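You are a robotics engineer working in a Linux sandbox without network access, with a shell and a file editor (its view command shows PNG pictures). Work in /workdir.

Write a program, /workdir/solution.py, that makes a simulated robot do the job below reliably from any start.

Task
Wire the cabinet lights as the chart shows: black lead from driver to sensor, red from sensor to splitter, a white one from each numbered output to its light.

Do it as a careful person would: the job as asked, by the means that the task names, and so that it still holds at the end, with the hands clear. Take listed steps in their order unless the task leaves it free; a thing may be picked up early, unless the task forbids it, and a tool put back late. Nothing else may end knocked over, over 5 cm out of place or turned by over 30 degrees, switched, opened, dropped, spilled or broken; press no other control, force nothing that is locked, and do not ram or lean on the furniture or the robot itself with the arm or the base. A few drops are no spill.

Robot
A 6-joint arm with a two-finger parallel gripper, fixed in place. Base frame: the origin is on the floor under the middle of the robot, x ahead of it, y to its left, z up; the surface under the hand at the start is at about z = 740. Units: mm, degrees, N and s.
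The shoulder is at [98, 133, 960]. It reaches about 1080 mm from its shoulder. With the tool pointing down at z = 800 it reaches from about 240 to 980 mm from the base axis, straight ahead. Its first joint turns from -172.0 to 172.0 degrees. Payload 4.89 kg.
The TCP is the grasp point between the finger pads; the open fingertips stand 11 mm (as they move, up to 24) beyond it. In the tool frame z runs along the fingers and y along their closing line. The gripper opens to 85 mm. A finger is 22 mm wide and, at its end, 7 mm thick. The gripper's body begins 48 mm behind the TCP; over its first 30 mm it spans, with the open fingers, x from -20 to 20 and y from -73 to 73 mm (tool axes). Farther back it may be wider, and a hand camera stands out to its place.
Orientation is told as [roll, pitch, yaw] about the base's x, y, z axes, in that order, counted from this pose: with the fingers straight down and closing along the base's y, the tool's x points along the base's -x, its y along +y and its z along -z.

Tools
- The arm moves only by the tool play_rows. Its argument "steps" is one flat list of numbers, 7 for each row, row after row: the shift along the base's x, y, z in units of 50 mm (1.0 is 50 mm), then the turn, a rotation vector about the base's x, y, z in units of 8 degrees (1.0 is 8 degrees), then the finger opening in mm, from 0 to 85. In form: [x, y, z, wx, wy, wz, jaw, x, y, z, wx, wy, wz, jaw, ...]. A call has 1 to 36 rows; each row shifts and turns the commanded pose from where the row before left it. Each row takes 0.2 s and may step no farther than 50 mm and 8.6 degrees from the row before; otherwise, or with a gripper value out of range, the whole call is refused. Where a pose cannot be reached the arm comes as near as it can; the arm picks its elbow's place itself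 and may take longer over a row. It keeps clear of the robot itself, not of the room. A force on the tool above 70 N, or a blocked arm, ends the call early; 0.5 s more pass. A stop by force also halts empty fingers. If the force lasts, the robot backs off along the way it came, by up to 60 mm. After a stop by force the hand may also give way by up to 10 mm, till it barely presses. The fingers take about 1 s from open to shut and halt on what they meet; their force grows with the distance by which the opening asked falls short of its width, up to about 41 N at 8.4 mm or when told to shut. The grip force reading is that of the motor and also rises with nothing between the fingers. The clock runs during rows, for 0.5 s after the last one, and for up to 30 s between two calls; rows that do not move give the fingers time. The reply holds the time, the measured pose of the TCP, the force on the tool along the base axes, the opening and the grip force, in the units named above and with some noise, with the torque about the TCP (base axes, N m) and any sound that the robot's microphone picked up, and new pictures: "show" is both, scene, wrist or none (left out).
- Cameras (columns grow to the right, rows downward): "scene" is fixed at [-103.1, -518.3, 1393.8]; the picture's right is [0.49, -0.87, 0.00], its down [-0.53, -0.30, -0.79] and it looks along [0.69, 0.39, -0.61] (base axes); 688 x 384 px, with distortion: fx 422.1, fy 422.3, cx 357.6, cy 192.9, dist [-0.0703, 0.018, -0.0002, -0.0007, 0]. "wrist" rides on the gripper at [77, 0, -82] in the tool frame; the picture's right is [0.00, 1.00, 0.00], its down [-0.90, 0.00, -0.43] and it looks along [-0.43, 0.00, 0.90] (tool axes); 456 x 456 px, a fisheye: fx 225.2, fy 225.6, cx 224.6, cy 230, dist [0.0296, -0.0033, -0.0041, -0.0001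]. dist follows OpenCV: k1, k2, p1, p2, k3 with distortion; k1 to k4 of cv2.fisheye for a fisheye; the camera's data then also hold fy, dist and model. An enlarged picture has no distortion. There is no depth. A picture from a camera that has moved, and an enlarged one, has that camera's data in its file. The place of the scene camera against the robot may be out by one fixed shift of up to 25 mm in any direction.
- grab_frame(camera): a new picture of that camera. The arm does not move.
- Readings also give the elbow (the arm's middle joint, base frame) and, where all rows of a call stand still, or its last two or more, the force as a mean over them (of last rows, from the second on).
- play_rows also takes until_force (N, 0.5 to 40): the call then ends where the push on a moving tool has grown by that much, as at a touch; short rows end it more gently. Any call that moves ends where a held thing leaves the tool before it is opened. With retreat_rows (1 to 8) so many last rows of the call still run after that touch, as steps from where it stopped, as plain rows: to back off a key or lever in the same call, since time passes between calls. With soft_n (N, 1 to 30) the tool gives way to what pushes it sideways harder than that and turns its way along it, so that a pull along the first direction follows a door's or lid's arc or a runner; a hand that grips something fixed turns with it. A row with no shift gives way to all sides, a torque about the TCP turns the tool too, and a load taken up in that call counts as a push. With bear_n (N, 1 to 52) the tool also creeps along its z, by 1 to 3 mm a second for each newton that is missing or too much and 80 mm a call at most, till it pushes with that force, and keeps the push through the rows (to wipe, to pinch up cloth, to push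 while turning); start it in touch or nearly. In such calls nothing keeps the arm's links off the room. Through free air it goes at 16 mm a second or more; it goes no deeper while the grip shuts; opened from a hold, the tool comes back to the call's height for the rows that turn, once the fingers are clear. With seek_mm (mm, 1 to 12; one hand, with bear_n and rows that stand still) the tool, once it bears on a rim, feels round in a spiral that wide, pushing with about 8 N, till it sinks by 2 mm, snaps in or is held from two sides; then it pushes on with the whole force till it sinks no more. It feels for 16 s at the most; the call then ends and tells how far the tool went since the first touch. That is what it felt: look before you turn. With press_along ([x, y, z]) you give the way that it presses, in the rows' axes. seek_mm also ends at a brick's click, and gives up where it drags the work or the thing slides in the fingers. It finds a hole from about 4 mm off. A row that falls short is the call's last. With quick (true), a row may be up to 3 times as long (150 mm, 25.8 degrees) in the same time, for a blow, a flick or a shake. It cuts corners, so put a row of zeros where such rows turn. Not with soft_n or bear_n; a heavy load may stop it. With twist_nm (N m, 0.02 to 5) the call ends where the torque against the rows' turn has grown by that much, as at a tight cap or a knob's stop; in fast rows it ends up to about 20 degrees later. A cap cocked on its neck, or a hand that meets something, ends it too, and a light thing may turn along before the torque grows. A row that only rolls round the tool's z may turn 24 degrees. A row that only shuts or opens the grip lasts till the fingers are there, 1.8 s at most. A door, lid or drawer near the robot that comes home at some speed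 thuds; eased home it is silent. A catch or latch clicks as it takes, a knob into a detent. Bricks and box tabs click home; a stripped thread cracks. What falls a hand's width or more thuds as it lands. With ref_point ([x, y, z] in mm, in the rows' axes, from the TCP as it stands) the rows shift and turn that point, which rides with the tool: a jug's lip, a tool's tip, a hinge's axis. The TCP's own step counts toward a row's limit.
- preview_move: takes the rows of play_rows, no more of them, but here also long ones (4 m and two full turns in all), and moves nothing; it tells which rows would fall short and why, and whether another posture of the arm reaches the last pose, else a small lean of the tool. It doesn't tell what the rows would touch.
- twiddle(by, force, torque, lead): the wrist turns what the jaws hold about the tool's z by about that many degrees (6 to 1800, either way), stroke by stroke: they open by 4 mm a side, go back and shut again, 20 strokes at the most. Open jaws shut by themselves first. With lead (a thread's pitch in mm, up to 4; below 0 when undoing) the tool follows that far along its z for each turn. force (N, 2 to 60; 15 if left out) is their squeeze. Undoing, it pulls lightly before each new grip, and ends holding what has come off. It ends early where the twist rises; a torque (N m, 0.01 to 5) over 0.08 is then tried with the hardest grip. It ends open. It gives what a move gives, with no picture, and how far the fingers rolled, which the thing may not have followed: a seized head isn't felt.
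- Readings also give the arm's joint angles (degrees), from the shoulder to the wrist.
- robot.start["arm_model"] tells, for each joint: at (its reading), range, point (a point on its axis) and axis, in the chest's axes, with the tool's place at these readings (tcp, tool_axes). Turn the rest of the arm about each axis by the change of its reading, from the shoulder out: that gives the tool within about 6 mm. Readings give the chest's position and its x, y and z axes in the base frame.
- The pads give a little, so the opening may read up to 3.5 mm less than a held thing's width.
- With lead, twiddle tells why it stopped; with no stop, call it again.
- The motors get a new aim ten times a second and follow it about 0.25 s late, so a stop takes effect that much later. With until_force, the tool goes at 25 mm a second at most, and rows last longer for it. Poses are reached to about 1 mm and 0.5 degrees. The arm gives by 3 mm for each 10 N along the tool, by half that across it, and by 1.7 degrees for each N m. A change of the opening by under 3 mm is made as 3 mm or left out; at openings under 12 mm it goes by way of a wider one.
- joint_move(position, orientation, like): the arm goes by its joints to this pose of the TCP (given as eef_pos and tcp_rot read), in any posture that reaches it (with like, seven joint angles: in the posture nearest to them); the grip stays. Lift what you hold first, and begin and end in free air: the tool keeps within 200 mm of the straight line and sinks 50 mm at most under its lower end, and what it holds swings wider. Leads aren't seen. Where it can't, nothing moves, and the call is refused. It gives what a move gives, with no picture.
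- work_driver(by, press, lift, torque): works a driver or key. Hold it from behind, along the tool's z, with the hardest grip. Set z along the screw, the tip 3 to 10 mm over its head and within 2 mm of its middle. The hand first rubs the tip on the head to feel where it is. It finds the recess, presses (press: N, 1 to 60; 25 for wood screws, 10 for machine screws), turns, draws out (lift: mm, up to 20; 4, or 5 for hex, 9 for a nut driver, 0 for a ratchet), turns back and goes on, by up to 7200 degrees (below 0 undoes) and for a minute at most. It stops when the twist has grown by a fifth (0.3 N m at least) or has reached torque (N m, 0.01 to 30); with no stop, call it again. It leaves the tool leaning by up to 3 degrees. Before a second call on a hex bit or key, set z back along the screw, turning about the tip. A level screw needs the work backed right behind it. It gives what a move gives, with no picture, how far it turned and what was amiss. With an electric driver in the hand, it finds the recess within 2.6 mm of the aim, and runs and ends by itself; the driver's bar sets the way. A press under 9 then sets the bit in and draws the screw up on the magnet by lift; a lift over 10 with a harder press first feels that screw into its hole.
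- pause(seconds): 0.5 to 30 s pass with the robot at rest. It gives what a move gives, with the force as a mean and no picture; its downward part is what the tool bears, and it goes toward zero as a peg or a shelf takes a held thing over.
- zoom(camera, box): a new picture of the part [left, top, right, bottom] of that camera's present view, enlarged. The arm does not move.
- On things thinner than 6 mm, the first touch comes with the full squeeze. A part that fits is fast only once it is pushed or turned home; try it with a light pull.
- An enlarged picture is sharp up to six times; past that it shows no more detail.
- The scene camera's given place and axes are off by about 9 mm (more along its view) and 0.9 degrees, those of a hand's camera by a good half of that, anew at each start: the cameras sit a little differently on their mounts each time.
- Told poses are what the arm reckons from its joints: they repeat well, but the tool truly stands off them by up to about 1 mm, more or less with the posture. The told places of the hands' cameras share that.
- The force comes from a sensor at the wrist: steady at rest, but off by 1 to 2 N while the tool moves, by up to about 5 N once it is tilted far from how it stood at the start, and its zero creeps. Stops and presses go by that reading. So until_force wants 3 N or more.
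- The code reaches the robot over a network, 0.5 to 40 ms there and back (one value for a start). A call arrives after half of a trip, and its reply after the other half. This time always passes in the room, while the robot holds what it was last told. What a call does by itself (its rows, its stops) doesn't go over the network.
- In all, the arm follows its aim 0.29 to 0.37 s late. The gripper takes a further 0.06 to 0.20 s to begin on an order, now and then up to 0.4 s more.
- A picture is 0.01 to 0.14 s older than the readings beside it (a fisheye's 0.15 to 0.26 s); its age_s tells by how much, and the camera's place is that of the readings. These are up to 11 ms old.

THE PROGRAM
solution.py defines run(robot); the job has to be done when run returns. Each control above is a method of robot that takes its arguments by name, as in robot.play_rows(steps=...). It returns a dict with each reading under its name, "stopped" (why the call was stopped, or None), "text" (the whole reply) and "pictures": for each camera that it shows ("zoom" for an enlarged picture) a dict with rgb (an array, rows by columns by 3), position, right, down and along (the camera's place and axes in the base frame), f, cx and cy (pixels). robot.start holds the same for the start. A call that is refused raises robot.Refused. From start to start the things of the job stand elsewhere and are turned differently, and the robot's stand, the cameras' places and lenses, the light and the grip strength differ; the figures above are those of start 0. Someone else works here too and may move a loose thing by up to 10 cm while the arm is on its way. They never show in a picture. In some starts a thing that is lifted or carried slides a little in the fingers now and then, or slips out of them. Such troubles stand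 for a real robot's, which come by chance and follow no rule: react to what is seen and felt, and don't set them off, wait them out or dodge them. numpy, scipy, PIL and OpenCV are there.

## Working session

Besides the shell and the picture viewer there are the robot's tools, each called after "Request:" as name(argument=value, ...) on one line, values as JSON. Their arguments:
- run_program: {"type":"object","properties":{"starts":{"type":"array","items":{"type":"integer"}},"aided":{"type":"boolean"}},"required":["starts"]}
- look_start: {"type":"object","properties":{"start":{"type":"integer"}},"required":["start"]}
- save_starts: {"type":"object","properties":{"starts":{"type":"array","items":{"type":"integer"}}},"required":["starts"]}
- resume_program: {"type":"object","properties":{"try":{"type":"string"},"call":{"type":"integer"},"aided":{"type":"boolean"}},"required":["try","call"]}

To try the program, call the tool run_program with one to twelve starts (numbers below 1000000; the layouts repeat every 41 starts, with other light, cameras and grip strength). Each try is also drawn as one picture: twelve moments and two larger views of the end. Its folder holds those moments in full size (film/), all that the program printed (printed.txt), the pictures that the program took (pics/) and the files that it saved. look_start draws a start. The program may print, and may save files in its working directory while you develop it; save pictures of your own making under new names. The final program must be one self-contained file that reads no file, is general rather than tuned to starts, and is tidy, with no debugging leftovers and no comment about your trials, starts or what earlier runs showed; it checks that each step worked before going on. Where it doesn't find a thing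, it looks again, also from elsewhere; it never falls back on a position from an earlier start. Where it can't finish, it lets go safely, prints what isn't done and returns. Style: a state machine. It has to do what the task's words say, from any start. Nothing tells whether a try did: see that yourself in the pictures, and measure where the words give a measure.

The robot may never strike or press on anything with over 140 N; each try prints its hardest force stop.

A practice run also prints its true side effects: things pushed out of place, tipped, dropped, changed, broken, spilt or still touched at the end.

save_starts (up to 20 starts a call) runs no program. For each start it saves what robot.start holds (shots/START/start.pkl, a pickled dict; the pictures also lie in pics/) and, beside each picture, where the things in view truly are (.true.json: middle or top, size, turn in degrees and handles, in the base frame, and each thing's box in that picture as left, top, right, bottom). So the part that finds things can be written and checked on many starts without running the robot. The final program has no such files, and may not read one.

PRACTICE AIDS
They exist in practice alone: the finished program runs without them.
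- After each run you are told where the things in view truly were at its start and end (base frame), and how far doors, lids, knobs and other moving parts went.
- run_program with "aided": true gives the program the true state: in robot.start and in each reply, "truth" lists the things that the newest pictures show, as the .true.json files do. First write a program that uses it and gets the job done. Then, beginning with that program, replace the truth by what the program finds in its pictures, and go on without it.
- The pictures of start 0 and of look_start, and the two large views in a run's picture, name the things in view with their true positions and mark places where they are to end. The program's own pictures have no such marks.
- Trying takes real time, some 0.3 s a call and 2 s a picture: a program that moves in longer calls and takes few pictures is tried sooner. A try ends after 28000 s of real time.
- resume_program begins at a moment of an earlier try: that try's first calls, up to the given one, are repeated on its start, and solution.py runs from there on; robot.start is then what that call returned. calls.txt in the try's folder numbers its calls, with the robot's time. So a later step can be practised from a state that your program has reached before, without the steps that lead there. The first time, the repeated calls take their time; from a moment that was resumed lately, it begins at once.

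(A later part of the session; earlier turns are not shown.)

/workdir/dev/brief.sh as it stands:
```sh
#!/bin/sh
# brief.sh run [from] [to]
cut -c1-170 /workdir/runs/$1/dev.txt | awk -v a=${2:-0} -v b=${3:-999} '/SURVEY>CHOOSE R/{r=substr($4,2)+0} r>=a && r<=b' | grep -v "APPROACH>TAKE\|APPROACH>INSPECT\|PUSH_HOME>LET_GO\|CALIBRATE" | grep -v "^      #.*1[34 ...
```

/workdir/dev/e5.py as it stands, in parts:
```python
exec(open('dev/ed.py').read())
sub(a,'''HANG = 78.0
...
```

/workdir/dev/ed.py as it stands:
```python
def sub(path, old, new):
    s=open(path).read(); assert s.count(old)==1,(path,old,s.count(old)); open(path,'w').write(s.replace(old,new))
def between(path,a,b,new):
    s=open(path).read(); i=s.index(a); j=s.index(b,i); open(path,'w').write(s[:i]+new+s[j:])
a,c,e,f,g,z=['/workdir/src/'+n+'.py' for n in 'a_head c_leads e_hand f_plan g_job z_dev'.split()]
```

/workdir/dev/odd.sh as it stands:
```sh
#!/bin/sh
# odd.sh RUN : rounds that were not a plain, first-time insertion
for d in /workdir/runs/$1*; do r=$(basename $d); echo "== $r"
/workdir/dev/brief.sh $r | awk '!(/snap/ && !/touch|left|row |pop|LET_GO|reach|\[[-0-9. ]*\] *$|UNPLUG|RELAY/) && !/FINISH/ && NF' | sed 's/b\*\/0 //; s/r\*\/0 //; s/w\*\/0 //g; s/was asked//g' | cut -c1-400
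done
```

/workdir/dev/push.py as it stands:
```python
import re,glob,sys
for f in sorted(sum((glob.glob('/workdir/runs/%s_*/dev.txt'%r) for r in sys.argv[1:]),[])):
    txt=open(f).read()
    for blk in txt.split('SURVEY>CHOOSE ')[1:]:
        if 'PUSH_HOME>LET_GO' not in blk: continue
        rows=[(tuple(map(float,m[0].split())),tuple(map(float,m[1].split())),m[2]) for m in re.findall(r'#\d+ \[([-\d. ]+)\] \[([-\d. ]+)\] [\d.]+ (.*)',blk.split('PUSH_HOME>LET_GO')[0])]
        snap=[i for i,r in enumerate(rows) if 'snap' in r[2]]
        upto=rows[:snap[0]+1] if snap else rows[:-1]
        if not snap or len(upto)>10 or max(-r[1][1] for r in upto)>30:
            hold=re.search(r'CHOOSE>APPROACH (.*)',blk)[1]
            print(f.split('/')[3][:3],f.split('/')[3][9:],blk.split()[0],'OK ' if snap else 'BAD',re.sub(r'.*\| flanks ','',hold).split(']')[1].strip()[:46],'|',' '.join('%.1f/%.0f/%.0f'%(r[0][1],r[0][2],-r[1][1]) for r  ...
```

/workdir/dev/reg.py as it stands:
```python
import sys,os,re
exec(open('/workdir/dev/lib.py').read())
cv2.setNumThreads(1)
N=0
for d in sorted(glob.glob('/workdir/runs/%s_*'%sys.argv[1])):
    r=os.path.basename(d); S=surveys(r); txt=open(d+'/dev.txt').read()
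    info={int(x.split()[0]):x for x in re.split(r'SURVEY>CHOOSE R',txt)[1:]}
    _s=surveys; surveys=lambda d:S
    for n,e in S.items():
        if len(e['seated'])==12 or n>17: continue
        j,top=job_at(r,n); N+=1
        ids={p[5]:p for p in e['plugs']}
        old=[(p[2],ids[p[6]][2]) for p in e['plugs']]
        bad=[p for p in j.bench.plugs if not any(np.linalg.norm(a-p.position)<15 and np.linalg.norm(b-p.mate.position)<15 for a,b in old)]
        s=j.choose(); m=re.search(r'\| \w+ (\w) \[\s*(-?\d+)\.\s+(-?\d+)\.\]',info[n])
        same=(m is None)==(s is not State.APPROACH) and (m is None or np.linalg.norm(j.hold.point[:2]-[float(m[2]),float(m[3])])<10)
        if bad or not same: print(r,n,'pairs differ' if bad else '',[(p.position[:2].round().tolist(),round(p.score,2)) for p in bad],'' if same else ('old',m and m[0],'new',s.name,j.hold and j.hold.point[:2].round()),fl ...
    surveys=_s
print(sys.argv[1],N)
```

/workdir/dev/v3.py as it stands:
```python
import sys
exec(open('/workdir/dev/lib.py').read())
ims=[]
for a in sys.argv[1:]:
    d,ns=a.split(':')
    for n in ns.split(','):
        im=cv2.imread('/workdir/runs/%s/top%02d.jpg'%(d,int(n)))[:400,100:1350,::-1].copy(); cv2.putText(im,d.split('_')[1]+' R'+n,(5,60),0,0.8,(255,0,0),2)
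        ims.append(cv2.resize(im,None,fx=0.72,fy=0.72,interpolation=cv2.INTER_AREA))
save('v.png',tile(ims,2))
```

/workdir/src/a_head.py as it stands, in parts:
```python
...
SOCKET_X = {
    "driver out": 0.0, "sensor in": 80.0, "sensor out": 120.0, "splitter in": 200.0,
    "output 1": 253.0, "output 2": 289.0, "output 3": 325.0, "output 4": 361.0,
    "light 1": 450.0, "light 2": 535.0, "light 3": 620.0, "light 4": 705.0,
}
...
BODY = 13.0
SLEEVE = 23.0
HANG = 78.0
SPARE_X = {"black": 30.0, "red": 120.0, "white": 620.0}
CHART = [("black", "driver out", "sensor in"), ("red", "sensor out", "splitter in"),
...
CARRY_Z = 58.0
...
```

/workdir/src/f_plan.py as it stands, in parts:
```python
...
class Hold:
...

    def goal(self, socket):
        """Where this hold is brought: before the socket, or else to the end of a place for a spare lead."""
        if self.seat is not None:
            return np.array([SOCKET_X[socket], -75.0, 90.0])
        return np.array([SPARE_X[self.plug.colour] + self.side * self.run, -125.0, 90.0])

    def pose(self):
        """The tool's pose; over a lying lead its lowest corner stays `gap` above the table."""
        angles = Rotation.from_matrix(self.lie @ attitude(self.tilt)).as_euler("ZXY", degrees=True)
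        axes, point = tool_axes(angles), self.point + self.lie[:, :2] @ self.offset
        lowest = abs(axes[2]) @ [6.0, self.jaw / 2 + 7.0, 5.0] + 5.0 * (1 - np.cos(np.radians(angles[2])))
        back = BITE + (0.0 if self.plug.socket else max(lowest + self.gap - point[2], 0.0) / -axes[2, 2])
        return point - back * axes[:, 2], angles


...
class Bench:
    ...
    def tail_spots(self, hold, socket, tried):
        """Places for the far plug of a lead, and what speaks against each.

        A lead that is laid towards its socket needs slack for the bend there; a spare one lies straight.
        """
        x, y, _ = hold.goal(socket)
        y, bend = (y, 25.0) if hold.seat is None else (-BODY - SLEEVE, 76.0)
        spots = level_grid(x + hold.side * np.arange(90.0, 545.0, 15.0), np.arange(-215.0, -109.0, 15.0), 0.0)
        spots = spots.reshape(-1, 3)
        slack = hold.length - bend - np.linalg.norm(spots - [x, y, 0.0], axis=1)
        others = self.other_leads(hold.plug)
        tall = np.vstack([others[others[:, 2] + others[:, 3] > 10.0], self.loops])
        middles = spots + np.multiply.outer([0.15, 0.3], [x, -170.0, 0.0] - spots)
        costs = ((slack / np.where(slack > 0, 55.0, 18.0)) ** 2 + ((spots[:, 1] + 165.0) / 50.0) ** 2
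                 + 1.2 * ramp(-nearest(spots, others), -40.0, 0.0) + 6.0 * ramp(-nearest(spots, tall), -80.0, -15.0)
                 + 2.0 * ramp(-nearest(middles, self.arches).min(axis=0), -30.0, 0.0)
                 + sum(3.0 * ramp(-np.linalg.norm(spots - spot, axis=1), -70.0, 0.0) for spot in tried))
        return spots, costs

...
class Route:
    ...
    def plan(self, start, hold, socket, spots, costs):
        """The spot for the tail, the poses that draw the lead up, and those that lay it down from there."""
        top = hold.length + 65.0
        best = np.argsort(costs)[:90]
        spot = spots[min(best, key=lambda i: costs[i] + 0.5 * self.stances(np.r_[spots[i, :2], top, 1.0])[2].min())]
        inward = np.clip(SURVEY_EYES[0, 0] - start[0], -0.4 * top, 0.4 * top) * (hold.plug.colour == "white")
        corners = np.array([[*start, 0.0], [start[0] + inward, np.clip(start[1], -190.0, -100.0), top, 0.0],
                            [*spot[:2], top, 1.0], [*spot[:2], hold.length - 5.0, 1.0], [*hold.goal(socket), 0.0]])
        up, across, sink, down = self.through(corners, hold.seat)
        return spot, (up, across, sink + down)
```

```bash
cd /workdir; pgrep -fa reg.py; args=""; for d in runs/028_*; do r=$(basename $d); ns=$(dev/brief.sh $r | grep "RELAY" | grep "| [a-z]* w " | awk '{print substr($3,2)+1}' | sed -n '1p;$p' | uniq | paste -sd,); args="$args $r:$ns"; done; echo $args; python dev/v3.py $(echo $args | cut -d' ' -f1-6); for d in runs/028_*; do dev/odd.sh $(basename $d) | grep -v "RELAY.*HOIST>LAY.*LAY>LET_GO$" | cut -c1-330; done
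```

```text
028_start208:7,14 028_start220:8,13 028_start224:6,15 028_start231:7,14 028_start235:10,13 028_start236:7,14 028_start237:6,15 028_start238:7,14 028_start239:6,15 028_start240:7,14
== 028_start208
#245 430s R7 w0.74/5 w0.76/56 w0.78/5 w0.88/124 ; light 4 RELAY | flanks w [ 618. -127.] h15 c0.4 j26 g2.0 a-2,0 ; INSPECT>TAKE z10.6 h14 s9 0.80/0.61 j26 g2.0 a0 (0, 0, -15) ; TAKE>HOIST w14.0 z29.6 ; HOIST>LAY exp [170, -215] hang [30, 0, -45] ; LAY>LET_GO ; #282 [ 617.2 -129.2 26.9] [-0.8 0.8 1.5] 14.0 21: touch 
#501 913s R13 w0.71/114 w0.87/124 ; light 2 RELAY | flanks w [ 103. -207.] h-172 c0.4 j26 g2.0 a-2,0 ; INSPECT>TAKE z9.2 h-172 s4 0.82/0.65 j26 g2.0 a0 ; TAKE>HOIST w14.0 z28.6 ; HOIST>LAY exp [95, -200] hang [60, 0, -30] ; LAY>LET_GO ; #538 [ 622. -124.6 30.7] [0. 1.3 3.1] 14.0 21: touch 
== 028_start220
#275 503s R8 w0.77/119 w0.73/106 w0.92/126 w0.74/106 ; light 4 RELAY | flanks w [ 223. -163.] h171 c0.9 j26 g5.5 a-2,0 ; INSPECT>TAKE z7.4 h171 s0 0.85/0.69 j26 g5.5 a0 ; TAKE>HOIST w14.0 z29.3 ; HOIST>LAY exp [110, -155] hang [45, 12, -30] ; LAY>LET_GO ; #311 [ 553.3 -126.4 43.6] [-0. 0.4 0.2] 14.0 25: touch 
#319 598s R9 w0.66/88 w0.85/3 w0.00/3 w0.93/56 ; light 4 RELAY | flanks w [ 22. -200.] h-174 c0.4 j26 g2.0 a-2,0 ; INSPECT>TAKE z7.5 h-174 s0 0.86/0.71 j26 g2.0 a0 ; TAKE>HOIST w14.0 z26.9 ; HOIST>LAY exp [125, -155] hang [30, 12, -30] ; LAY>LET_GO ; #355 [ 554. -124.4 41.1] [0.1 0.3 0.3] 14.0 25: touch 
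#363 696s R10 w0.56/8 w0.72/8 w0.77/33 w0.92/38 ; light 4 RELAY | flanks w [ 565. -122.] h20 c3.5 j26 g1.0 a-6,0 (0, 18, -15) ; INSPECT>TAKE z7.0 h18 s0 0.64/0.46 j26 g1.0 a-6 (0, 18, -15) ; TAKE>HOIST w14.8 z31.8 ; HOIST>LAY exp [95, -155] hang [45, 12, -45] ; LAY>LET_GO ; #400 [ 605.9 -134.6 45.9] [0.7 1.6 1. ] 14.8 19: touch 
#408 795s R11 w0.79/2 w0.80/21 w0.65/2 w0.93/126 ; light 4 RELAY | flanks w [ 660. -148.] h-1 c1.7 j26 g2.0 a12,0 (0, 0, -25) ; INSPECT>TAKE z9.0 h-1 s5 0.62/0.39 j20 g1.5 a12 (0, -10, -25) ; TAKE>HOIST w14.0 z28.7 ; HOIST>LAY exp [95, -170] hang [60, 0, -45] ; LAY>LET_GO ; #446 [ 623.8 -123.3 43.2] [ 0.7 1.1 -0.6] 14.0 20: touc
== 028_start224
#224 376s R6 w0.58/13 w0.76/118 w0.80/50 w0.86/123 ; light 4 RELAY | flanks w [ 223. -245.] h-169 c0.4 j26 g2.0 a-2,0 ; INSPECT>TAKE z7.2 h-169 s0 0.87/0.70 j26 g2.0 a0 ; TAKE>HOIST w14.1 z25.6 ; HOIST>LAY exp [185, -215] hang [60, 12, -30] ; LAY>LET_GO ; #259 [ 621. -124.3 39.4] [0.3 0.6 1.3] 14.1 19: touch 
== 028_start231
#22 26s R1 b0.86/123 r0.92/126 w0.85/123 w0.87/123 w0.82/121 w0.84/122 ; driver out RELAY | flanks b [244. -72.] h-6 c0.4 j26 g2.0 a-2,0 ; INSPECT>TAKE z7.7 h-6 s-0 0.72/0.54 j26 g2.0 a0 ; TAKE>HOIST w14.0 z26.6 ; HOIST>LAY exp [255, -215] hang [150, 0, -30] ; LAY>LET_GO ; #47 [ 29.2 -125.1 28.1] [0. 0. 0.4] 14.0 21: touch 
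#248 424s R7 w0.83/7 w0.87/123 w0.82/7 w0.84/122 ; light 4 RELAY | flanks w [ 128. -225.] h-146 c0.4 j26 g2.0 a-2,0 ; INSPECT>TAKE z9.6 h-146 s-0 0.83/0.68 j26 g2.0 a0 ; TAKE>HOIST w14.0 z27.9 ; HOIST>LAY exp [125, -215] hang [45, 12, -30] ; LAY>LET_GO ; #285 [ 618.9 -121.4 41.7] [-0.8 -0.4 -0.4] 14.0 19: touch 
#293 518s R8 w0.85/5 w0.90/5 w0.82/77 w0.84/62 ; light 4 | flanks w [ 621. -101.] h11 c0.9 j26 g5.5 a-2,0 ; INSPECT>TAKE z8.8 h11 s1 0.70/0.53 j26 g5.5 a-2 ; #300 [ 617.5 -100.7 31.9] [-0.4 0.6 1.2] 26.0 12: touch  ; TAKE>HOIST w14.0 z32.0 ; HOIST>LAY exp [300, -170] hang [90, 0, -30] ; #335 [697.3 -14.5 60. ] [ -0.4 -15.3 6.2] 
#458 804s R12 w0.80/120 w0.83/122 ; light 2 RELAY | flanks w [ 107. -151.] h148 c0.4 j26 g2.0 a-2,0 ; INSPECT>TAKE z7.5 h149 s0 0.86/0.70 j26 g2.0 a0 ; TAKE>HOIST w14.0 z26.7 ; HOIST>LAY exp [110, -200] hang [60, 12, -30] ; LAY>LET_GO ; #495 [ 621.5 -121.2 30.8] [-0. -0.1 -0.4] 14.0 21: touch 
== 028_start235
== 028_start236
#203 336s R6 w0.68/18 w0.80/120 w0.74/90 w0.90/125 ; light 4 RELAY | flanks w [ -39. -103.] h179 c0.8 j26 g2.0 a-2,0 (0, 0, -12) ; INSPECT>TAKE z7.7 h179 s0 0.86/0.71 j26 g2.0 a0 (0, 0, -15) ; TAKE>HOIST w14.0 z27.2 ; HOIST>LAY exp [170, -215] hang [60, 12, -45] ; LAY>LET_GO ; #238 [ 613.5 -125.6 29.5] [ 1.8 -1.4 0.8] 14.0 21: t
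#246 430s R7 w0.59/8 w0.71/9 w0.74/9 w0.87/32 ; light 4 RELAY | flanks w [578. -73.] h9 c0.4 j26 g2.0 a-2,0 ; INSPECT>TAKE z7.0 h9 s-0 0.86/0.69 j26 g2.0 a0 ; TAKE>HOIST w14.0 z25.6 ; HOIST>LAY exp [140, -185] hang [75, 12, -45] ; LAY>LET_GO ; #283 [ 618.2 -123.6 40.1] [ 0.8 -0. 0.1] 14.0 20: touch 
#500 913s R13 w0.87/104 w0.80/120 ; light 2 RELAY | flanks w [ 83. -197.] h175 c0.4 j26 g2.0 a-2,0 ; INSPECT>TAKE z7.1 h176 s-0 0.87/0.71 j26 g2.0 a0 ; TAKE>HOIST w14.0 z26.6 ; HOIST>LAY exp [110, -200] hang [75, 12, -45] ; LAY>LET_GO ; #537 [ 616.8 -127.5 40.9] [ 0.4 -0.2 0.6] 14.0 20: touch 
== 028_start237
#423 751s R11 w0.76/118 w0.93/127 ; light 2 RELAY | flanks w [ 76. -150.] h174 c0.6 j20 g2.0 a-2,0 ; INSPECT>TAKE z7.2 h173 s0 0.86/0.71 j20 g2.0 a0 ; TAKE>HOIST w14.0 z25.7 ; HOIST>LAY exp [110, -200] hang [60, 0, -30] ; LAY>LET_GO ; #460 [ 569.9 -125.1 28.5] [ 0.4 0.5 -0.9] 14.0 24: touch 
#596 1097s R15 w0.00/2 ; CHOOSE>SURVEY LOOK c6.0
== 028_start238
#203 337s R6 w0.75/117 w0.81/86 w0.91/86 w0.69/115 ; light 4 RELAY | flanks w [ 732. -114.] h-4 c0.4 j26 g2.0 a-2,0 ; INSPECT>TAKE z7.1 h-3 s0 0.85/0.64 j26 g2.0 a0 ; TAKE>HOIST w13.9 z26.7 ; HOIST>LAY exp [140, -215] hang [45, 12, -30] ; LAY>LET_GO ; #242 [ 622.6 -125.6 30.9] [ 0.6 -0.2 -0.8] 13.9 21: touch 
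== 028_start239
#172 273s R5 w0.58/109 w0.88/124 w0.85/123 w0.83/121 ; light 4 RELAY | flanks w [ 736. -146.] h-12 c0.8 j26 g2.0 a-2,0 (0, 0, -12) ; INSPECT>TAKE z9.3 h-13 s1 0.65/0.46 j26 g2.0 a0 (0, 0, -15) ; TAKE>HOIST w14.0 z28.3 ; HOIST>LAY exp [170, -215] hang [45, 12, -45] ; LAY>LET_GO ; #210 [ 618.8 -127.3 29.8] [ 0.8 -0.2 0.4] 14.0 21:
#218 371s R6 w0.80/37 w0.57/93 w0.89/69 w0.84/64 ; light 4 RELAY | flanks w [ 544. -107.] h0 c0.4 j26 g2.0 a-2,0 ; INSPECT>TAKE z7.2 h-0 s-0 0.86/0.69 j26 g2.0 a0 ; TAKE>HOIST w14.0 z25.9 ; HOIST>LAY exp [125, -170] hang [60, 12, -45] ; LAY>LET_GO ; #255 [ 620.2 -131.3 40.2] [ 0. -0.6 1.7] 14.0 20: touch 
== 028_start240
#22 26s R1 b0.63/113 r0.93/127 w0.94/127 w0.59/83 w0.86/123 w0.87/61 ; driver out RELAY | flanks b [292. -32.] h-5 c1.3 j26 g1.0 a-2,0 (0, 18, 0) ; INSPECT>TAKE z7.1 h-4 s0 0.68/0.55 j26 g1.0 a0 (0, 18, 0) ; TAKE>HOIST w15.2 z30.5 ; HOIST>LAY exp [270, -110] hang [135, 0, -30] ; LAY>LET_GO ; #46 [ 34.6 -117.7 31.8] [-0.1 -0.7 0.
#199 329s R6 w0.57/80 w0.94/127 w0.86/61 w0.75/21 ; light 4 RELAY | flanks w [ 49. -231.] h-170 c0.4 j26 g2.0 a-2,0 ; INSPECT>TAKE z7.5 h-171 s-0 0.84/0.70 j26 g2.0 a0 ; TAKE>HOIST w14.0 z25.6 ; HOIST>LAY exp [110, -215] hang [45, 0, -30] ; LAY>LET_GO ; #235 [ 526.5 -130. 27.8] [-0.5 0.3 1.9] 14.0 30: touch 
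#243 426s R7 w0.88/104 w0.81/75 w0.93/103 w0.88/75 ; light 4 RELAY | flanks w [ 371. -180.] h6 c0.4 j26 g2.0 a-2,0 ; INSPECT>TAKE z7.2 h7 s0 0.73/0.54 j26 g2.0 a0 ; TAKE>HOIST w14.0 z25.7 ; HOIST>LAY exp [95, -185] hang [30, 12, -30] ; LAY>LET_GO ; #279 [ 532.6 -129.9 40.8] [-0.3 0.4 1. ] 14.0 28: touch 
#368 662s R10 w0.89/124 w0.94/120 w0.89/33 ; light 3 | flanks w [640. -95.] h12 c1.1 j26 g2.0 a-2,0 (0, 0, -22) ; INSPECT>TAKE z8.2 h13 s2 0.63/0.45 j26 g2.0 a-2 (0, 0, -22) ; #375 [628.6 -95.4 26.4] [-0.2 0.9 0.6] 26.1 12: touch  ; TAKE>HOIST w14.0 z26.8 ; HOIST>LAY exp [260, -170] hang [90, 0, -45] ; #410 [611.5 -22.3 54.6] [ 
```

View /workdir/dev/v.png

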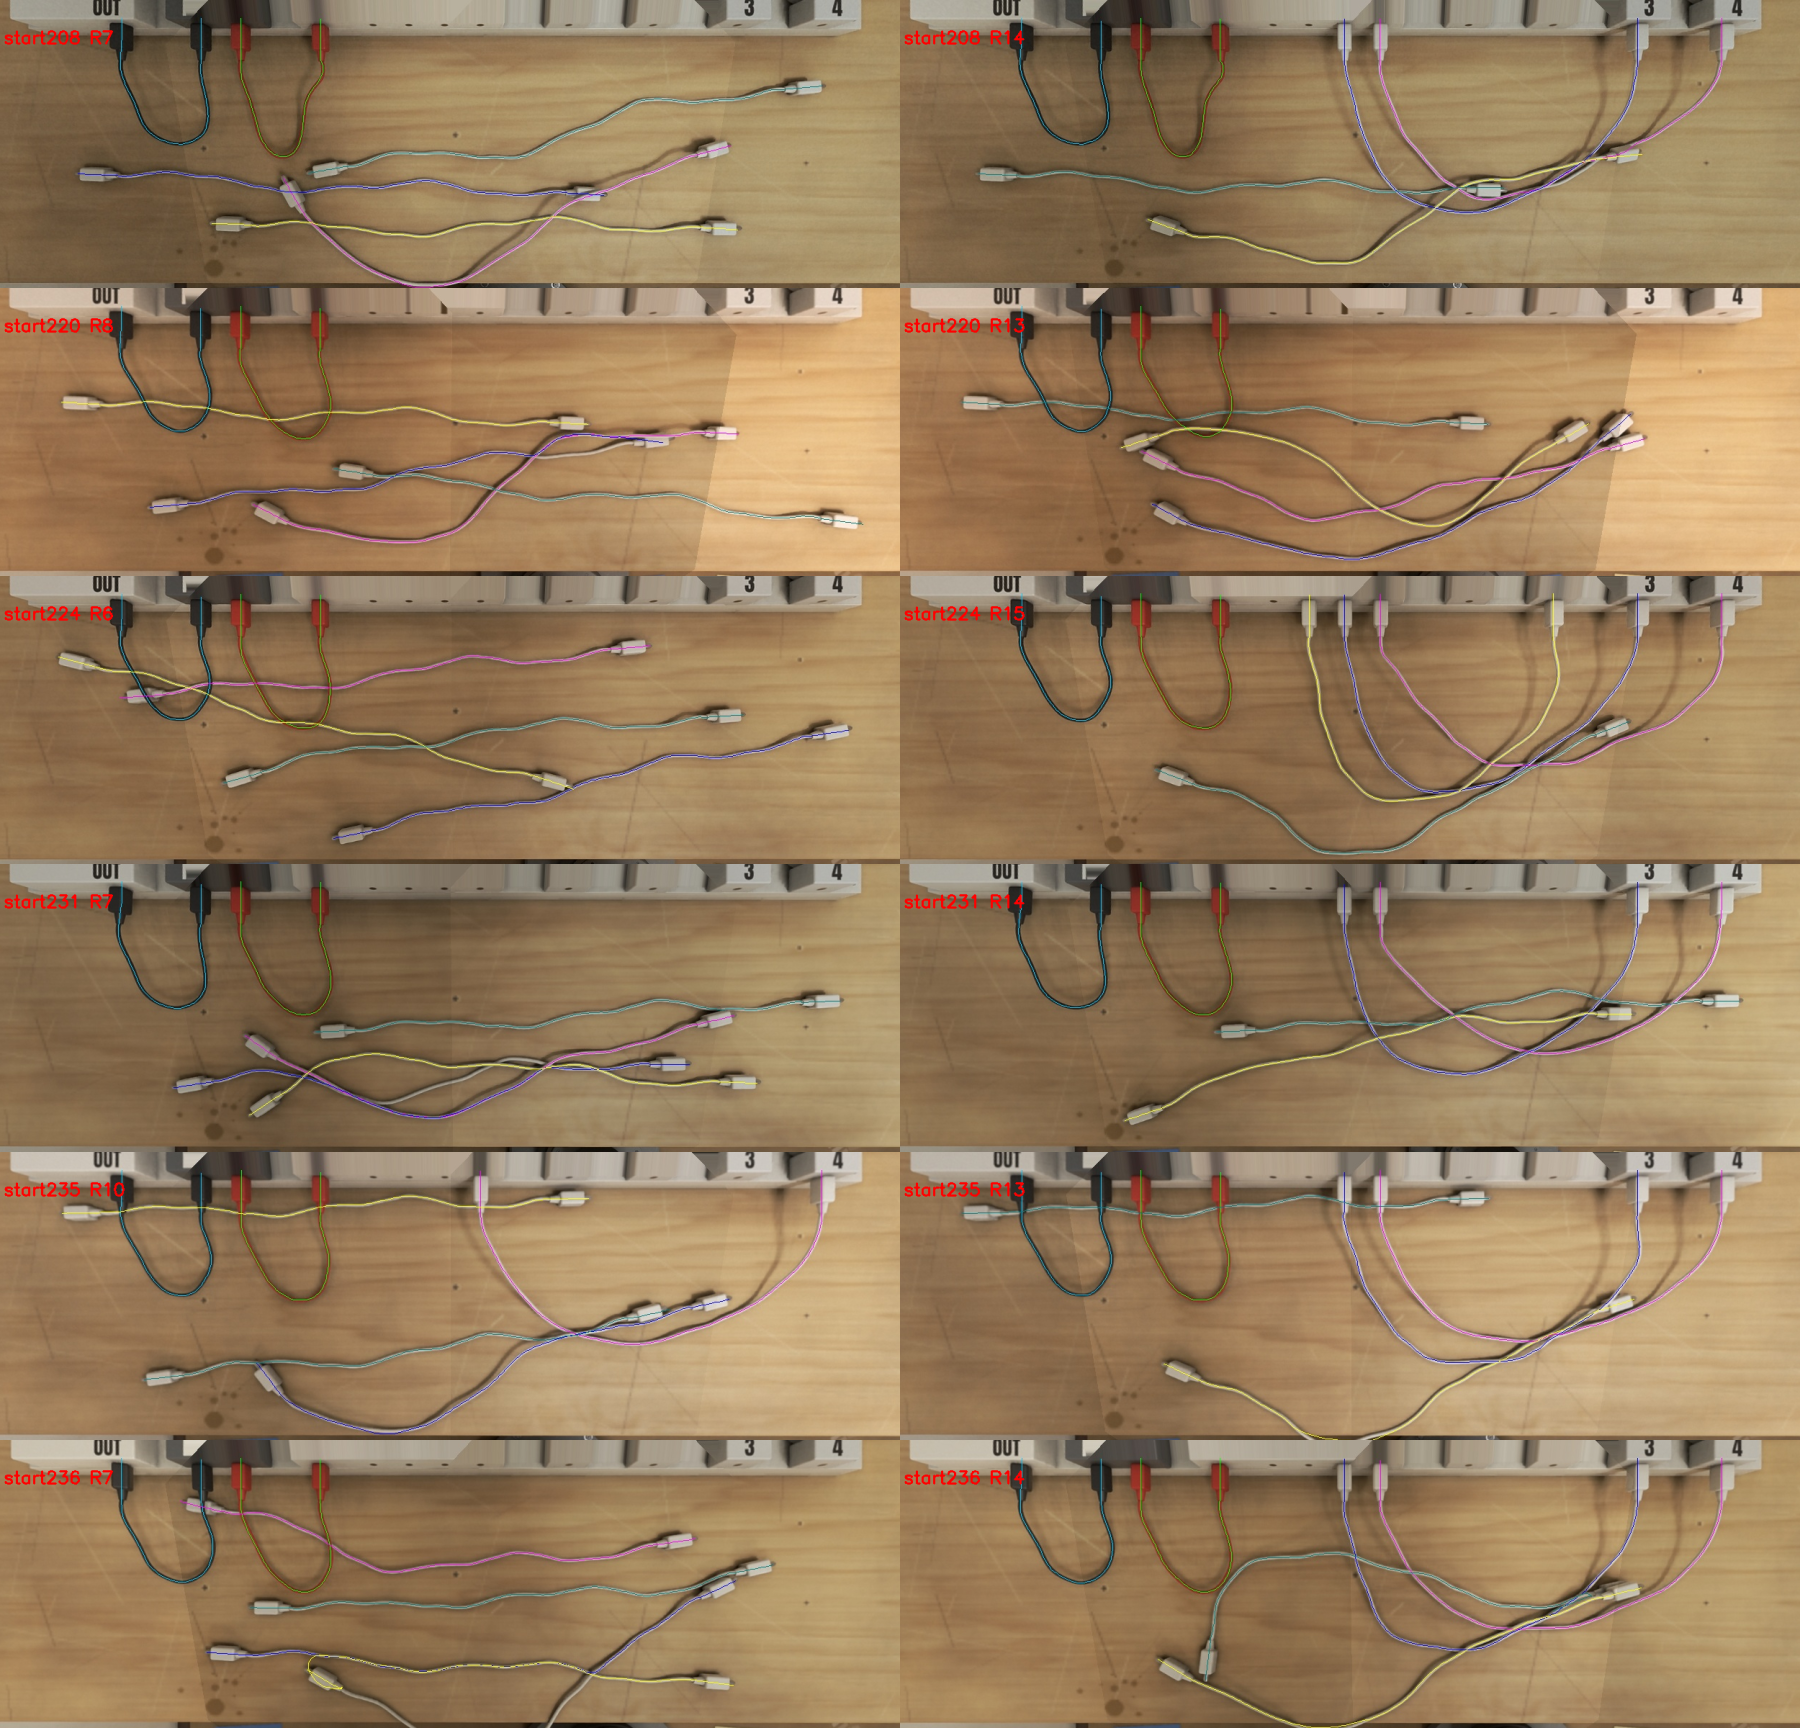

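```bash
cd /workdir; cat > dev/e6.py <<'E'
exec(open('dev/ed.py').read())
sub(a,'SPARE_X = {"black": 30.0, "red": 120.0, "white": 620.0}','SPARE_X = {"black": 50.0, "red": 120.0, "white": 605.0}\nSPARE_Y = -125.0')
between(f,'    def goal(self, socket):','    def pose(self):','')
sub(f,'''        x, y, _ = hold.goal(socket)
        y, bend = (y, 25.0) if hold.seat is None else (-BODY - SLEEVE, 76.0)
''','''        x, y, bend = ((SPARE_X[hold.plug.colour] + hold.side * hold.run, SPARE_Y, 0.0) if hold.seat is None
                      else (SOCKET_X[socket], -BODY - SLEEVE, 76.0))
''')
sub(f,'''        corners = np.array([[*start, 0.0],''','''        goal = ([spot[0] - hold.side * hold.length, SPARE_Y, CARRY_Z] if hold.seat is None
                else [SOCKET_X[socket], -75.0, 90.0])
        corners = np.array([[*start, 0.0],''')
sub(f,'[*hold.goal(socket), 0.0]','[*goal, 0.0]')
sub(f,'''        """The spot for the tail, the poses that draw the lead up, and those that lay it down from there."""
''','''        """The spot for the tail, the poses that draw the lead up, and those that lay it down from there.

        The way ends before the socket; for a spare lead it ends where the lead is drawn out straight.
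        """
''')
E
python dev/e6.py; awk 'length > 120 {print FILENAME": "FNR": "length}' src/[a-g]_*.py; ./build.sh dev; sed -n '/def plan/,$p' src/f_plan.py
```

```text
    def plan(self, start, hold, socket, spots, costs):
        """The spot for the tail, the poses that draw the lead up, and those that lay it down from there.

        The way ends before the socket; for a spare lead it ends where the lead is drawn out straight.
        """
        top = hold.length + 65.0
        best = np.argsort(costs)[:90]
        spot = spots[min(best, key=lambda i: costs[i] + 0.5 * self.stances(np.r_[spots[i, :2], top, 1.0])[2].min())]
        inward = np.clip(SURVEY_EYES[0, 0] - start[0], -0.4 * top, 0.4 * top) * (hold.plug.colour == "white")
        goal = ([spot[0] - hold.side * hold.length, SPARE_Y, CARRY_Z] if hold.seat is None
                else [SOCKET_X[socket], -75.0, 90.0])
        corners = np.array([[*start, 0.0], [start[0] + inward, np.clip(start[1], -190.0, -100.0), top, 0.0],
                            [*spot[:2], top, 1.0], [*spot[:2], hold.length - 5.0, 1.0], [*goal, 0.0]])
        up, across, sink, down = self.through(corners, hold.seat)
        return spot, (up, across, sink + down)
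```

Request:
run_program(starts=[220,236,241,242,243,244,245,246])

```text
start 220: the program ran to its end; ended at 1344 s after 720 calls; force stops 0; side effects: none; picture: runs/029_start220/film.png
truly, at the start (base frame, mm): black lead middle [463.0, -573.0, 743.0]; black plug middle [589.0, -563.0, 747.0], turned -160.0 degrees; black plug middle [336.0, -584.0, 747.0], turned -162.0 degrees; red lead middle [77.0, -554.0, 743.0]; red plug middle [214.0, -552.0, 747.0], turned -166.0 degrees; red plug middle [-60.0, -557.0, 747.0], turned -158.0 degrees; white lead middle [431.0, -526.0, 742.0]; white plug middle [697.0, -536.0, 747.0], turned -163.0 degrees; white plug middle [164.0, -515.0, 747.0], turned -170.0 degrees; white lead middle [177.0, -591.0, 742.0]; white plug middle [444.0, -592.0, 747.0], turned -161.0 degrees; white plug middle [-90.0, -589.0, 747.0], turned -168.0 degrees; white lead middle [338.0, -461.0, 742.0]; white plug middle [602.0, -425.0, 747.0], turned -134.0 degrees; white plug middle [73.0, -496.0, 747.0], turned -168.0 degrees; white lead middle [136.0, -435.0, 743.0]
truly, at the end (base frame, mm): black lead middle [581.0, -543.0, 768.0]; black plug middle [545.0, -612.0, 777.0], turned 32.0 degrees; black plug middle [625.0, -612.0, 777.0], turned 33.0 degrees; red lead middle [458.0, -538.0, 767.0]; red plug middle [505.0, -612.0, 777.0], turned -95.0 degrees; red plug middle [425.0, -612.0, 777.0], turned 70.0 degrees; white lead middle [266.0, -479.0, 757.0]; white plug middle [175.0, -612.0, 777.0], turned -78.0 degrees; white plug middle [372.0, -612.0, 777.0], turned 0.0 degrees; white lead middle [89.0, -504.0, 754.0]; white plug middle [-80.0, -612.0, 777.0], turned -179.0 degrees; white plug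 middle [264.0, -612.0, 777.0], turned 0.0 degrees; white lead middle [154.0, -493.0, 755.0]; white plug middle [5.0, -612.0, 777.0], turned -178.0 degrees; white plug middle [300.0, -612.0, 777.0], turned 0.0 degrees; white lead middle [208.0, -486.0, 755.0]
END seated 12 rounds 18 real 2685

start 236: the program ran to its end; ended at 1213 s after 668 calls; force stops 0; side effects: none; picture: runs/029_start236/film.png
truly, at the start (base frame, mm): black lead middle [720.0, -589.0, 745.0]; black plug middle [846.0, -606.0, 747.0], turned 116.0 degrees; black plug middle [595.0, -571.0, 747.0], turned -175.0 degrees; red lead middle [360.0, -634.0, 743.0]; red plug middle [497.0, -625.0, 747.0], turned -166.0 degrees; red plug middle [224.0, -645.0, 747.0], turned -155.0 degrees; white lead middle [552.0, -616.0, 742.0]; white plug middle [811.0, -573.0, 747.0], turned -162.0 degrees; white plug middle [294.0, -665.0, 747.0], turned -166.0 degrees; white lead middle [377.0, -544.0, 742.0]; white plug middle [643.0, -530.0, 747.0], turned -158.0 degrees; white plug middle [111.0, -561.0, 747.0], turned -178.0 degrees; white lead middle [454.0, -600.0, 743.0]; white plug middle [716.0, -639.0, 747.0], turned 134.0 degrees; white plug middle [190.0, -602.0, 747.0], turned -176.0 degrees; white lead middle [424.0, -464.0, 742.0]
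truly, at the end (base frame, mm): black lead middle [732.0, -593.0, 767.0]; black plug middle [695.0, -662.0, 776.0], turned -14.0 degrees; black plug middle [775.0, -662.0, 777.0], turned -180.0 degrees; red lead middle [611.0, -588.0, 763.0]; red plug middle [655.0, -662.0, 777.0], turned -121.0 degrees; red plug middle [575.0, -662.0, 777.0], turned 146.0 degrees; white lead middle [243.0, -553.0, 753.0]; white plug middle [70.0, -662.0, 777.0], turned -33.0 degrees; white plug middle [414.0, -662.0, 777.0], turned 89.0 degrees; white lead middle [418.0, -529.0, 755.0]; white plug middle [522.0, -662.0, 777.0], turned -65.0 degrees; white plug middle [325.0, -662.0, 777.0], turned 0.0 degrees; white lead middle [311.0, -543.0, 756.0]; white plug middle [450.0, -662.0, 777.0], turned -180.0 degrees; white plug middle [155.0, -661.0, 777.0], turned 97.0 degrees; white lead middle [365.0, -534.0, 757.0]
END seated 12 rounds 17 real 2437

start 241: the program ran to its end; ended at 1220 s after 663 calls; force stops 0; side effects: none; picture: runs/029_start241/film.png
truly, at the start (base frame, mm): black lead middle [550.0, -534.0, 743.0]; black plug middle [676.0, -551.0, 747.0], turned -100.0 degrees; black plug middle [424.0, -527.0, 749.0], turned 84.0 degrees; red lead middle [256.0, -472.0, 745.0]; red plug middle [374.0, -408.0, 747.0], turned -143.0 degrees; red plug middle [125.0, -508.0, 747.0], turned -174.0 degrees; white lead middle [480.0, -501.0, 742.0]; white plug middle [745.0, -532.0, 747.0], turned -159.0 degrees; white plug middle [216.0, -471.0, 747.0], turned 19.0 degrees; white lead middle [282.0, -511.0, 742.0]; white plug middle [545.0, -553.0, 747.0], turned -171.0 degrees; white plug middle [19.0, -469.0, 747.0], turned -174.0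 degrees; white lead middle [391.0, -366.0, 742.0]; white plug middle [656.0, -338.0, 747.0], turned -155.0 degrees; white plug middle [126.0, -393.0, 747.0], turned -161.0 degrees; white lead middle [393.0, -456.0, 742.0]
truly, at the end (base frame, mm): black lead middle [681.0, -493.0, 768.0]; black plug middle [645.0, -562.0, 777.0], turned -108.0 degrees; black plug middle [725.0, -562.0, 777.0], turned 94.0 degrees; red lead middle [559.0, -488.0, 766.0]; red plug middle [605.0, -562.0, 777.0], turned -6.0 degrees; red plug middle [525.0, -562.0, 777.0], turned -146.0 degrees; white lead middle [263.0, -444.0, 754.0]; white plug middle [400.0, -562.0, 777.0], turned -87.0 degrees; white plug middle [105.0, -562.0, 777.0], turned 72.0 degrees; white lead middle [190.0, -452.0, 756.0]; white plug middle [364.0, -562.0, 777.0], turned -180.0 degrees; white plug middle [20.0, -562.0, 777.0], turned 1.0 degrees; white lead middle [313.0, -434.0, 757.0]; white plug middle [436.0, -562.0, 777.0], turned 180.0 degrees; white plug middle [190.0, -562.0, 777.0], turned 88.0 degrees; white lead middle [366.0, -429.0, 757.0]
END seated 12 rounds 17 real 2499

start 242: the program ran to its end; ended at 1471 s after 771 calls; force stops 0; side effects: none; picture: runs/029_start242/film.png
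truly, at the start (base frame, mm): black lead middle [563.0, -449.0, 743.0]; black plug middle [689.0, -445.0, 747.0], turned -178.0 degrees; black plug middle [436.0, -452.0, 747.0], turned -177.0 degrees; red lead middle [141.0, -533.0, 743.0]; red plug middle [275.0, -561.0, 747.0], turned -178.0 degrees; red plug middle [7.0, -505.0, 747.0], turned -170.0 degrees; white lead middle [479.0, -467.0, 743.0]; white plug middle [739.0, -522.0, 747.0], turned 176.0 degrees; white plug middle [219.0, -412.0, 747.0], turned -161.0 degrees; white lead middle [290.0, -425.0, 743.0]; white plug middle [540.0, -428.0, 747.0], turned 174.0 degrees; white plug middle [44.0, -403.0, 747.0], turned -172.0 degrees; white lead middle [412.0, -369.0, 742.0]; white plug middle [678.0, -348.0, 747.0], turned -155.0 degrees; white plug middle [146.0, -391.0, 747.0], turned -157.0 degrees; white lead middle [165.0, -420.0, 743.0]
truly, at the end (base frame, mm): black lead middle [631.0, -493.0, 768.0]; black plug middle [675.0, -562.0, 777.0], turned -124.0 degrees; black plug middle [595.0, -562.0, 777.0], turned 135.0 degrees; red lead middle [508.0, -488.0, 766.0]; red plug middle [475.0, -562.0, 777.0], turned -73.0 degrees; red plug middle [555.0, -562.0, 777.0], turned 114.0 degrees; white lead middle [139.0, -453.0, 753.0]; white plug middle [314.0, -562.0, 777.0], turned -92.0 degrees; white plug middle [-30.0, -562.0, 777.0], turned 1.0 degrees; white lead middle [203.0, -443.0, 755.0]; white plug middle [55.0, -562.0, 777.0], turned -178.0 degrees; white plug middle [350.0, -562.0, 777.0], turned 0.0 degrees; white lead middle [265.0, -434.0, 757.0]; white plug middle [386.0, -562.0, 777.0], turned 180.0 degrees; white plug middle [140.0, -562.0, 777.0], turned 102.0 degrees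; white lead middle [308.0, -430.0, 758.0]
END seated 12 rounds 19 real 3116

start 243: the program ran to its end; ended at 1316 s after 716 calls; force stops 0; side effects: none; picture: runs/029_start243/film.png
truly, at the start (base frame, mm): black lead middle [498.0, -474.0, 743.0]; black plug middle [597.0, -395.0, 747.0], turned -126.0 degrees; black plug middle [399.0, -553.0, 747.0], turned -127.0 degrees; red lead middle [198.0, -778.0, 743.0]; red plug middle [277.0, -666.0, 747.0], turned 74.0 degrees; red plug middle [119.0, -890.0, 747.0], turned 32.0 degrees; white lead middle [358.0, -571.0, 743.0]; white plug middle [496.0, -344.0, 747.0], turned -147.0 degrees; white plug middle [214.0, -794.0, 747.0], turned -111.0 degrees; white lead middle [280.0, -509.0, 742.0]; white plug middle [430.0, -288.0, 747.0], turned -105.0 degrees; white plug middle [130.0, -729.0, 747.0], turned -111.0 degrees; white lead middle [401.0, -514.0, 744.0]; white plug middle [545.0, -293.0, 747.0], turned -107.0 degrees; white plug middle [266.0, -740.0, 747.0], turned -111.0 degrees; white lead middle [106.0, -635.0, 742.0]
truly, at the end (base frame, mm): black lead middle [512.0, -397.0, 767.0]; black plug middle [592.0, -415.0, 777.0], turned -31.0 degrees; black plug middle [535.0, -471.0, 777.0], turned 179.0 degrees; red lead middle [422.0, -480.0, 767.0]; red plug middle [507.0, -499.0, 777.0], turned 29.0 degrees; red plug middle [450.0, -556.0, 777.0], turned 140.0 degrees; white lead middle [134.0, -721.0, 757.0]; white plug middle [93.0, -913.0, 777.0], turned -133.0 degrees; white plug middle [336.0, -669.0, 776.0], turned -37.0 degrees; white lead middle [175.0, -663.0, 755.0]; white plug middle [154.0, -853.0, 777.0], turned -16.0 degrees; white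 plug middle [362.0, -645.0, 777.0], turned 45.0 degrees; white lead middle [215.0, -613.0, 756.0]; white plug middle [214.0, -793.0, 777.0], turned -22.0 degrees; white plug middle [388.0, -619.0, 777.0], turned 45.0 degrees; white lead middle [247.0, -576.0, 755.0]
END seated 12 rounds 18 real 2638

start 244: the program ran to its end; ended at 1225 s after 667 calls; force stops 0; side effects: none; picture: runs/029_start244/film.png
truly, at the start (base frame, mm): black lead middle [650.0, -491.0, 743.0]; black plug middle [773.0, -472.0, 747.0], turned -161.0 degrees; black plug middle [524.0, -498.0, 747.0], turned -165.0 degrees; red lead middle [327.0, -439.0, 743.0]; red plug middle [464.0, -441.0, 747.0], turned -166.0 degrees; red plug middle [190.0, -430.0, 747.0], turned -159.0 degrees; white lead middle [629.0, -500.0, 743.0]; white plug middle [895.0, -483.0, 747.0], turned -171.0 degrees; white plug middle [364.0, -514.0, 747.0], turned -144.0 degrees; white lead middle [369.0, -462.0, 743.0]; white plug middle [632.0, -496.0, 752.0], turned -16.0 degrees; white plug middle [103.0, -434.0, 747.0], turned -160.0 degrees; white lead middle [513.0, -450.0, 742.0]; white plug middle [774.0, -401.0, 747.0], turned -152.0 degrees; white plug middle [251.0, -498.0, 747.0], turned -155.0 degrees; white lead middle [457.0, -278.0, 742.0]
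truly, at the end (base frame, mm): black lead middle [731.0, -443.0, 768.0]; black plug middle [775.0, -512.0, 777.0], turned -76.0 degrees; black plug middle [695.0, -511.0, 777.0], turned -86.0 degrees; red lead middle [610.0, -438.0, 764.0]; red plug middle [575.0, -511.0, 777.0], turned 98.0 degrees; red plug middle [655.0, -512.0, 777.0], turned 99.0 degrees; white lead middle [417.0, -379.0, 756.0]; white plug middle [325.0, -512.0, 777.0], turned -47.0 degrees; white plug middle [522.0, -512.0, 777.0], turned 0.0 degrees; white lead middle [383.0, -387.0, 754.0]; white plug middle [486.0, -512.0, 777.0], turned 85.0 degrees; white plug middle [240.0, -512.0, 777.0], turned 104.0 degrees; white lead middle [245.0, -404.0, 752.0]; white plug middle [414.0, -512.0, 777.0], turned -77.0 degrees; white plug middle [70.0, -512.0, 777.0], turned 1.0 degrees; white lead middle [305.0, -392.0, 754.0]
END seated 12 rounds 17 real 2472

start 245: the program ran to its end; ended at 1187 s after 663 calls; force stops 0; side effects: none; picture: runs/029_start245/film.png
truly, at the start (base frame, mm): black lead middle [590.0, -489.0, 743.0]; black plug middle [715.0, -469.0, 747.0], turned -156.0 degrees; black plug middle [466.0, -515.0, 747.0], turned 3.0 degrees; red lead middle [222.0, -506.0, 743.0]; red plug middle [357.0, -505.0, 747.0], turned -160.0 degrees; red plug middle [87.0, -491.0, 747.0], turned -172.0 degrees; white lead middle [485.0, -424.0, 742.0]; white plug middle [752.0, -434.0, 747.0], turned -163.0 degrees; white plug middle [219.0, -414.0, 747.0], turned -169.0 degrees; white lead middle [301.0, -480.0, 742.0]; white plug middle [565.0, -506.0, 747.0], turned 169.0 degrees; white plug middle [38.0, -464.0, 747.0], turned -174.0 degrees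; white lead middle [513.0, -332.0, 743.0]; white plug middle [772.0, -391.0, 747.0], turned -171.0 degrees; white plug middle [257.0, -277.0, 747.0], turned 104.0 degrees; white lead middle [312.0, -321.0, 742.0]
truly, at the end (base frame, mm): black lead middle [731.0, -443.0, 767.0]; black plug middle [775.0, -511.0, 776.0], turned -89.0 degrees; black plug middle [695.0, -512.0, 777.0], turned 179.0 degrees; red lead middle [610.0, -439.0, 761.0]; red plug middle [575.0, -512.0, 777.0], turned -72.0 degrees; red plug middle [655.0, -512.0, 777.0], turned 65.0 degrees; white lead middle [413.0, -379.0, 757.0]; white plug middle [522.0, -512.0, 777.0], turned 180.0 degrees; white plug middle [325.0, -511.0, 776.0], turned 98.0 degrees; white lead middle [239.0, -402.0, 756.0]; white plug middle [414.0, -512.0, 777.0], turned -180.0 degrees; white plug middle [70.0, -512.0, 777.0], turned 4.0 degrees; white lead middle [308.0, -392.0, 755.0]; white plug middle [155.0, -511.0, 776.0], turned -90.0 degrees; white plug middle [450.0, -512.0, 777.0], turned 0.0 degrees; white lead middle [362.0, -384.0, 755.0]
END seated 12 rounds 17 real 2438

start 246: the program ran to its end; ended at 1356 s after 725 calls; force stops 0; side effects: none; picture: runs/029_start246/film.png
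truly, at the start (base frame, mm): black lead middle [792.0, -25.0, 743.0]; black plug middle [887.0, 59.0, 747.0], turned -124.0 degrees; black plug middle [697.0, -109.0, 747.0], turned -125.0 degrees; red lead middle [508.0, -304.0, 744.0]; red plug middle [623.0, -231.0, 747.0], turned -123.0 degrees; red plug middle [396.0, -382.0, 747.0], turned 122.0 degrees; white lead middle [622.0, -176.0, 742.0]; white plug middle [776.0, 41.0, 747.0], turned -107.0 degrees; white plug middle [467.0, -394.0, 747.0], turned -110.0 degrees; white lead middle [563.0, -87.0, 742.0]; white plug middle [762.0, 91.0, 747.0], turned -119.0 degrees; white plug middle [363.0, -264.0, 747.0], turned -126.0 degrees; white lead middle [570.0, -34.0, 743.0]; white plug middle [766.0, 142.0, 747.0], turned -137.0 degrees; white plug middle [358.0, -182.0, 747.0], turned -135.0 degrees; white lead middle [459.0, -128.0, 742.0]
truly, at the end (base frame, mm): black lead middle [830.0, 62.0, 769.0]; black plug middle [910.0, 45.0, 777.0], turned -142.0 degrees; black plug middle [853.0, -11.0, 778.0], turned -52.0 degrees; red lead middle [740.0, -21.0, 766.0]; red plug middle [768.0, -97.0, 777.0], turned -47.0 degrees; red plug middle [825.0, -40.0, 777.0], turned 92.0 degrees; white lead middle [522.0, -163.0, 755.0]; white plug middle [531.0, -334.0, 777.0], turned -7.0 degrees; white plug middle [705.0, -159.0, 776.0], turned 45.0 degrees; white lead middle [563.0, -114.0, 756.0]; white plug middle [592.0, -273.0, 777.0], turned 61.0 degrees; white plug middle [731.0, -134.0, 776.0], turned 45.0 degrees; white lead middle [455.0, -256.0, 755.0]; white plug middle [411.0, -454.0, 777.0], turned 13.0 degrees; white plug middle [654.0, -210.0, 777.0], turned 45.0 degrees; white lead middle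 [491.0, -208.0, 753.0]
END seated 12 rounds 18 real 2789
```

```bash
cd /workdir; args=""; for d in runs/029_*; do r=$(basename $d); ns=$(dev/brief.sh $r | grep "RELAY" | grep "| [a-z]* w " | awk '{print substr($3,2)+1}' | sed -n '2p;$p' | uniq | paste -sd,); args="$args $r:$ns"; done; python dev/v3.py $(echo $args | cut -d' ' -f1-6); for d in runs/029_*; do dev/odd.sh $(basename $d) | grep -v "RELAY.*HOIST>LAY.*LAY>LET_GO" | cut -c1-300; done; python dev/push.py 029 | cut -c1-200
```

```text
== 029_start220
== 029_start236
#160 280s R5 r0.90/125 w0.72/118 w0.58/18 w0.80/120 w0.74/89 ; sensor out | flanks r [ 365. -169.] h14 c1.6 j20 g2.0 a-8,0 (0, 0, -22) ; INSPECT>TAKE z7.5 h14 s-1 0.84/0.63 j20 g2.0 a-8 (0, 0, -22) ; #167 [ 348.6 -172.3 26.8] [ 1.4 0.3 -1.2] 20.0 12: touch  ; TAKE>HOIST w14.0 z26.9 ; HOIST>LAY exp [
== 029_start241
== 029_start242
== 029_start243
#374 678s R10 w0.77/118 w0.90/125 w0.94/127 ; light 3 | flanks w [ 24. -218.] h-170 c0.4 j26 g2.0 a-2,0 ; INSPECT>TAKE z7.9 h-170 s0 0.79/0.62 j26 g2.0 a-2 ; TAKE>HOIST w14.1 z27.5 ; #392 [ 252.3 -204.9 588.6] [-0.4 -1.5 -2.8] 14.1 row 3 (row 3: the arm would meet the robot's body; short by 13.0 mm 
#629 1159s R16 w0.80/120 ; light 1 | flanks w [ 89. -193.] h151 c0.4 j26 g2.0 a-2,0 ; INSPECT>TAKE z7.6 h153 s0 0.82/0.63 j26 g2.0 a-2 ; TAKE>HOIST w14.1 z27.1 ; #647 [ 313.3 -203.4 581.2] [-1.3 -2.3 -1.5] 14.1 row 2 (row 2: the arm would meet the robot's body; short by 12.0 mm and 0.0 degrees) ; HO
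== 029_start244
== 029_start245
== 029_start246
029 236 R10 OK  h-2 c2.7 j20 g5.5 a-8,0 | -31.4/57/18 -31.3/57/29 -36.5/56/1 -37.0/52/1 -31.4/52/18 -31.2/53/28 -35.9/53/0 -36.1/60/0 -27.8/60/9 -27.0/60/15 -24.5/60/18 -23.0/60/20
029 244 R7 OK  h9 c1.6 j20 g1.0 a-2,0 (0, 18, 0) | -25.0/60/16 -24.8/60/23 -30.4/59/-1 -31.3/56/-1 -26.0/56/19 -30.6/55/-1 -30.6/64/0 -22.4/62/7 -21.1/62/12 -17.4/62/11
```

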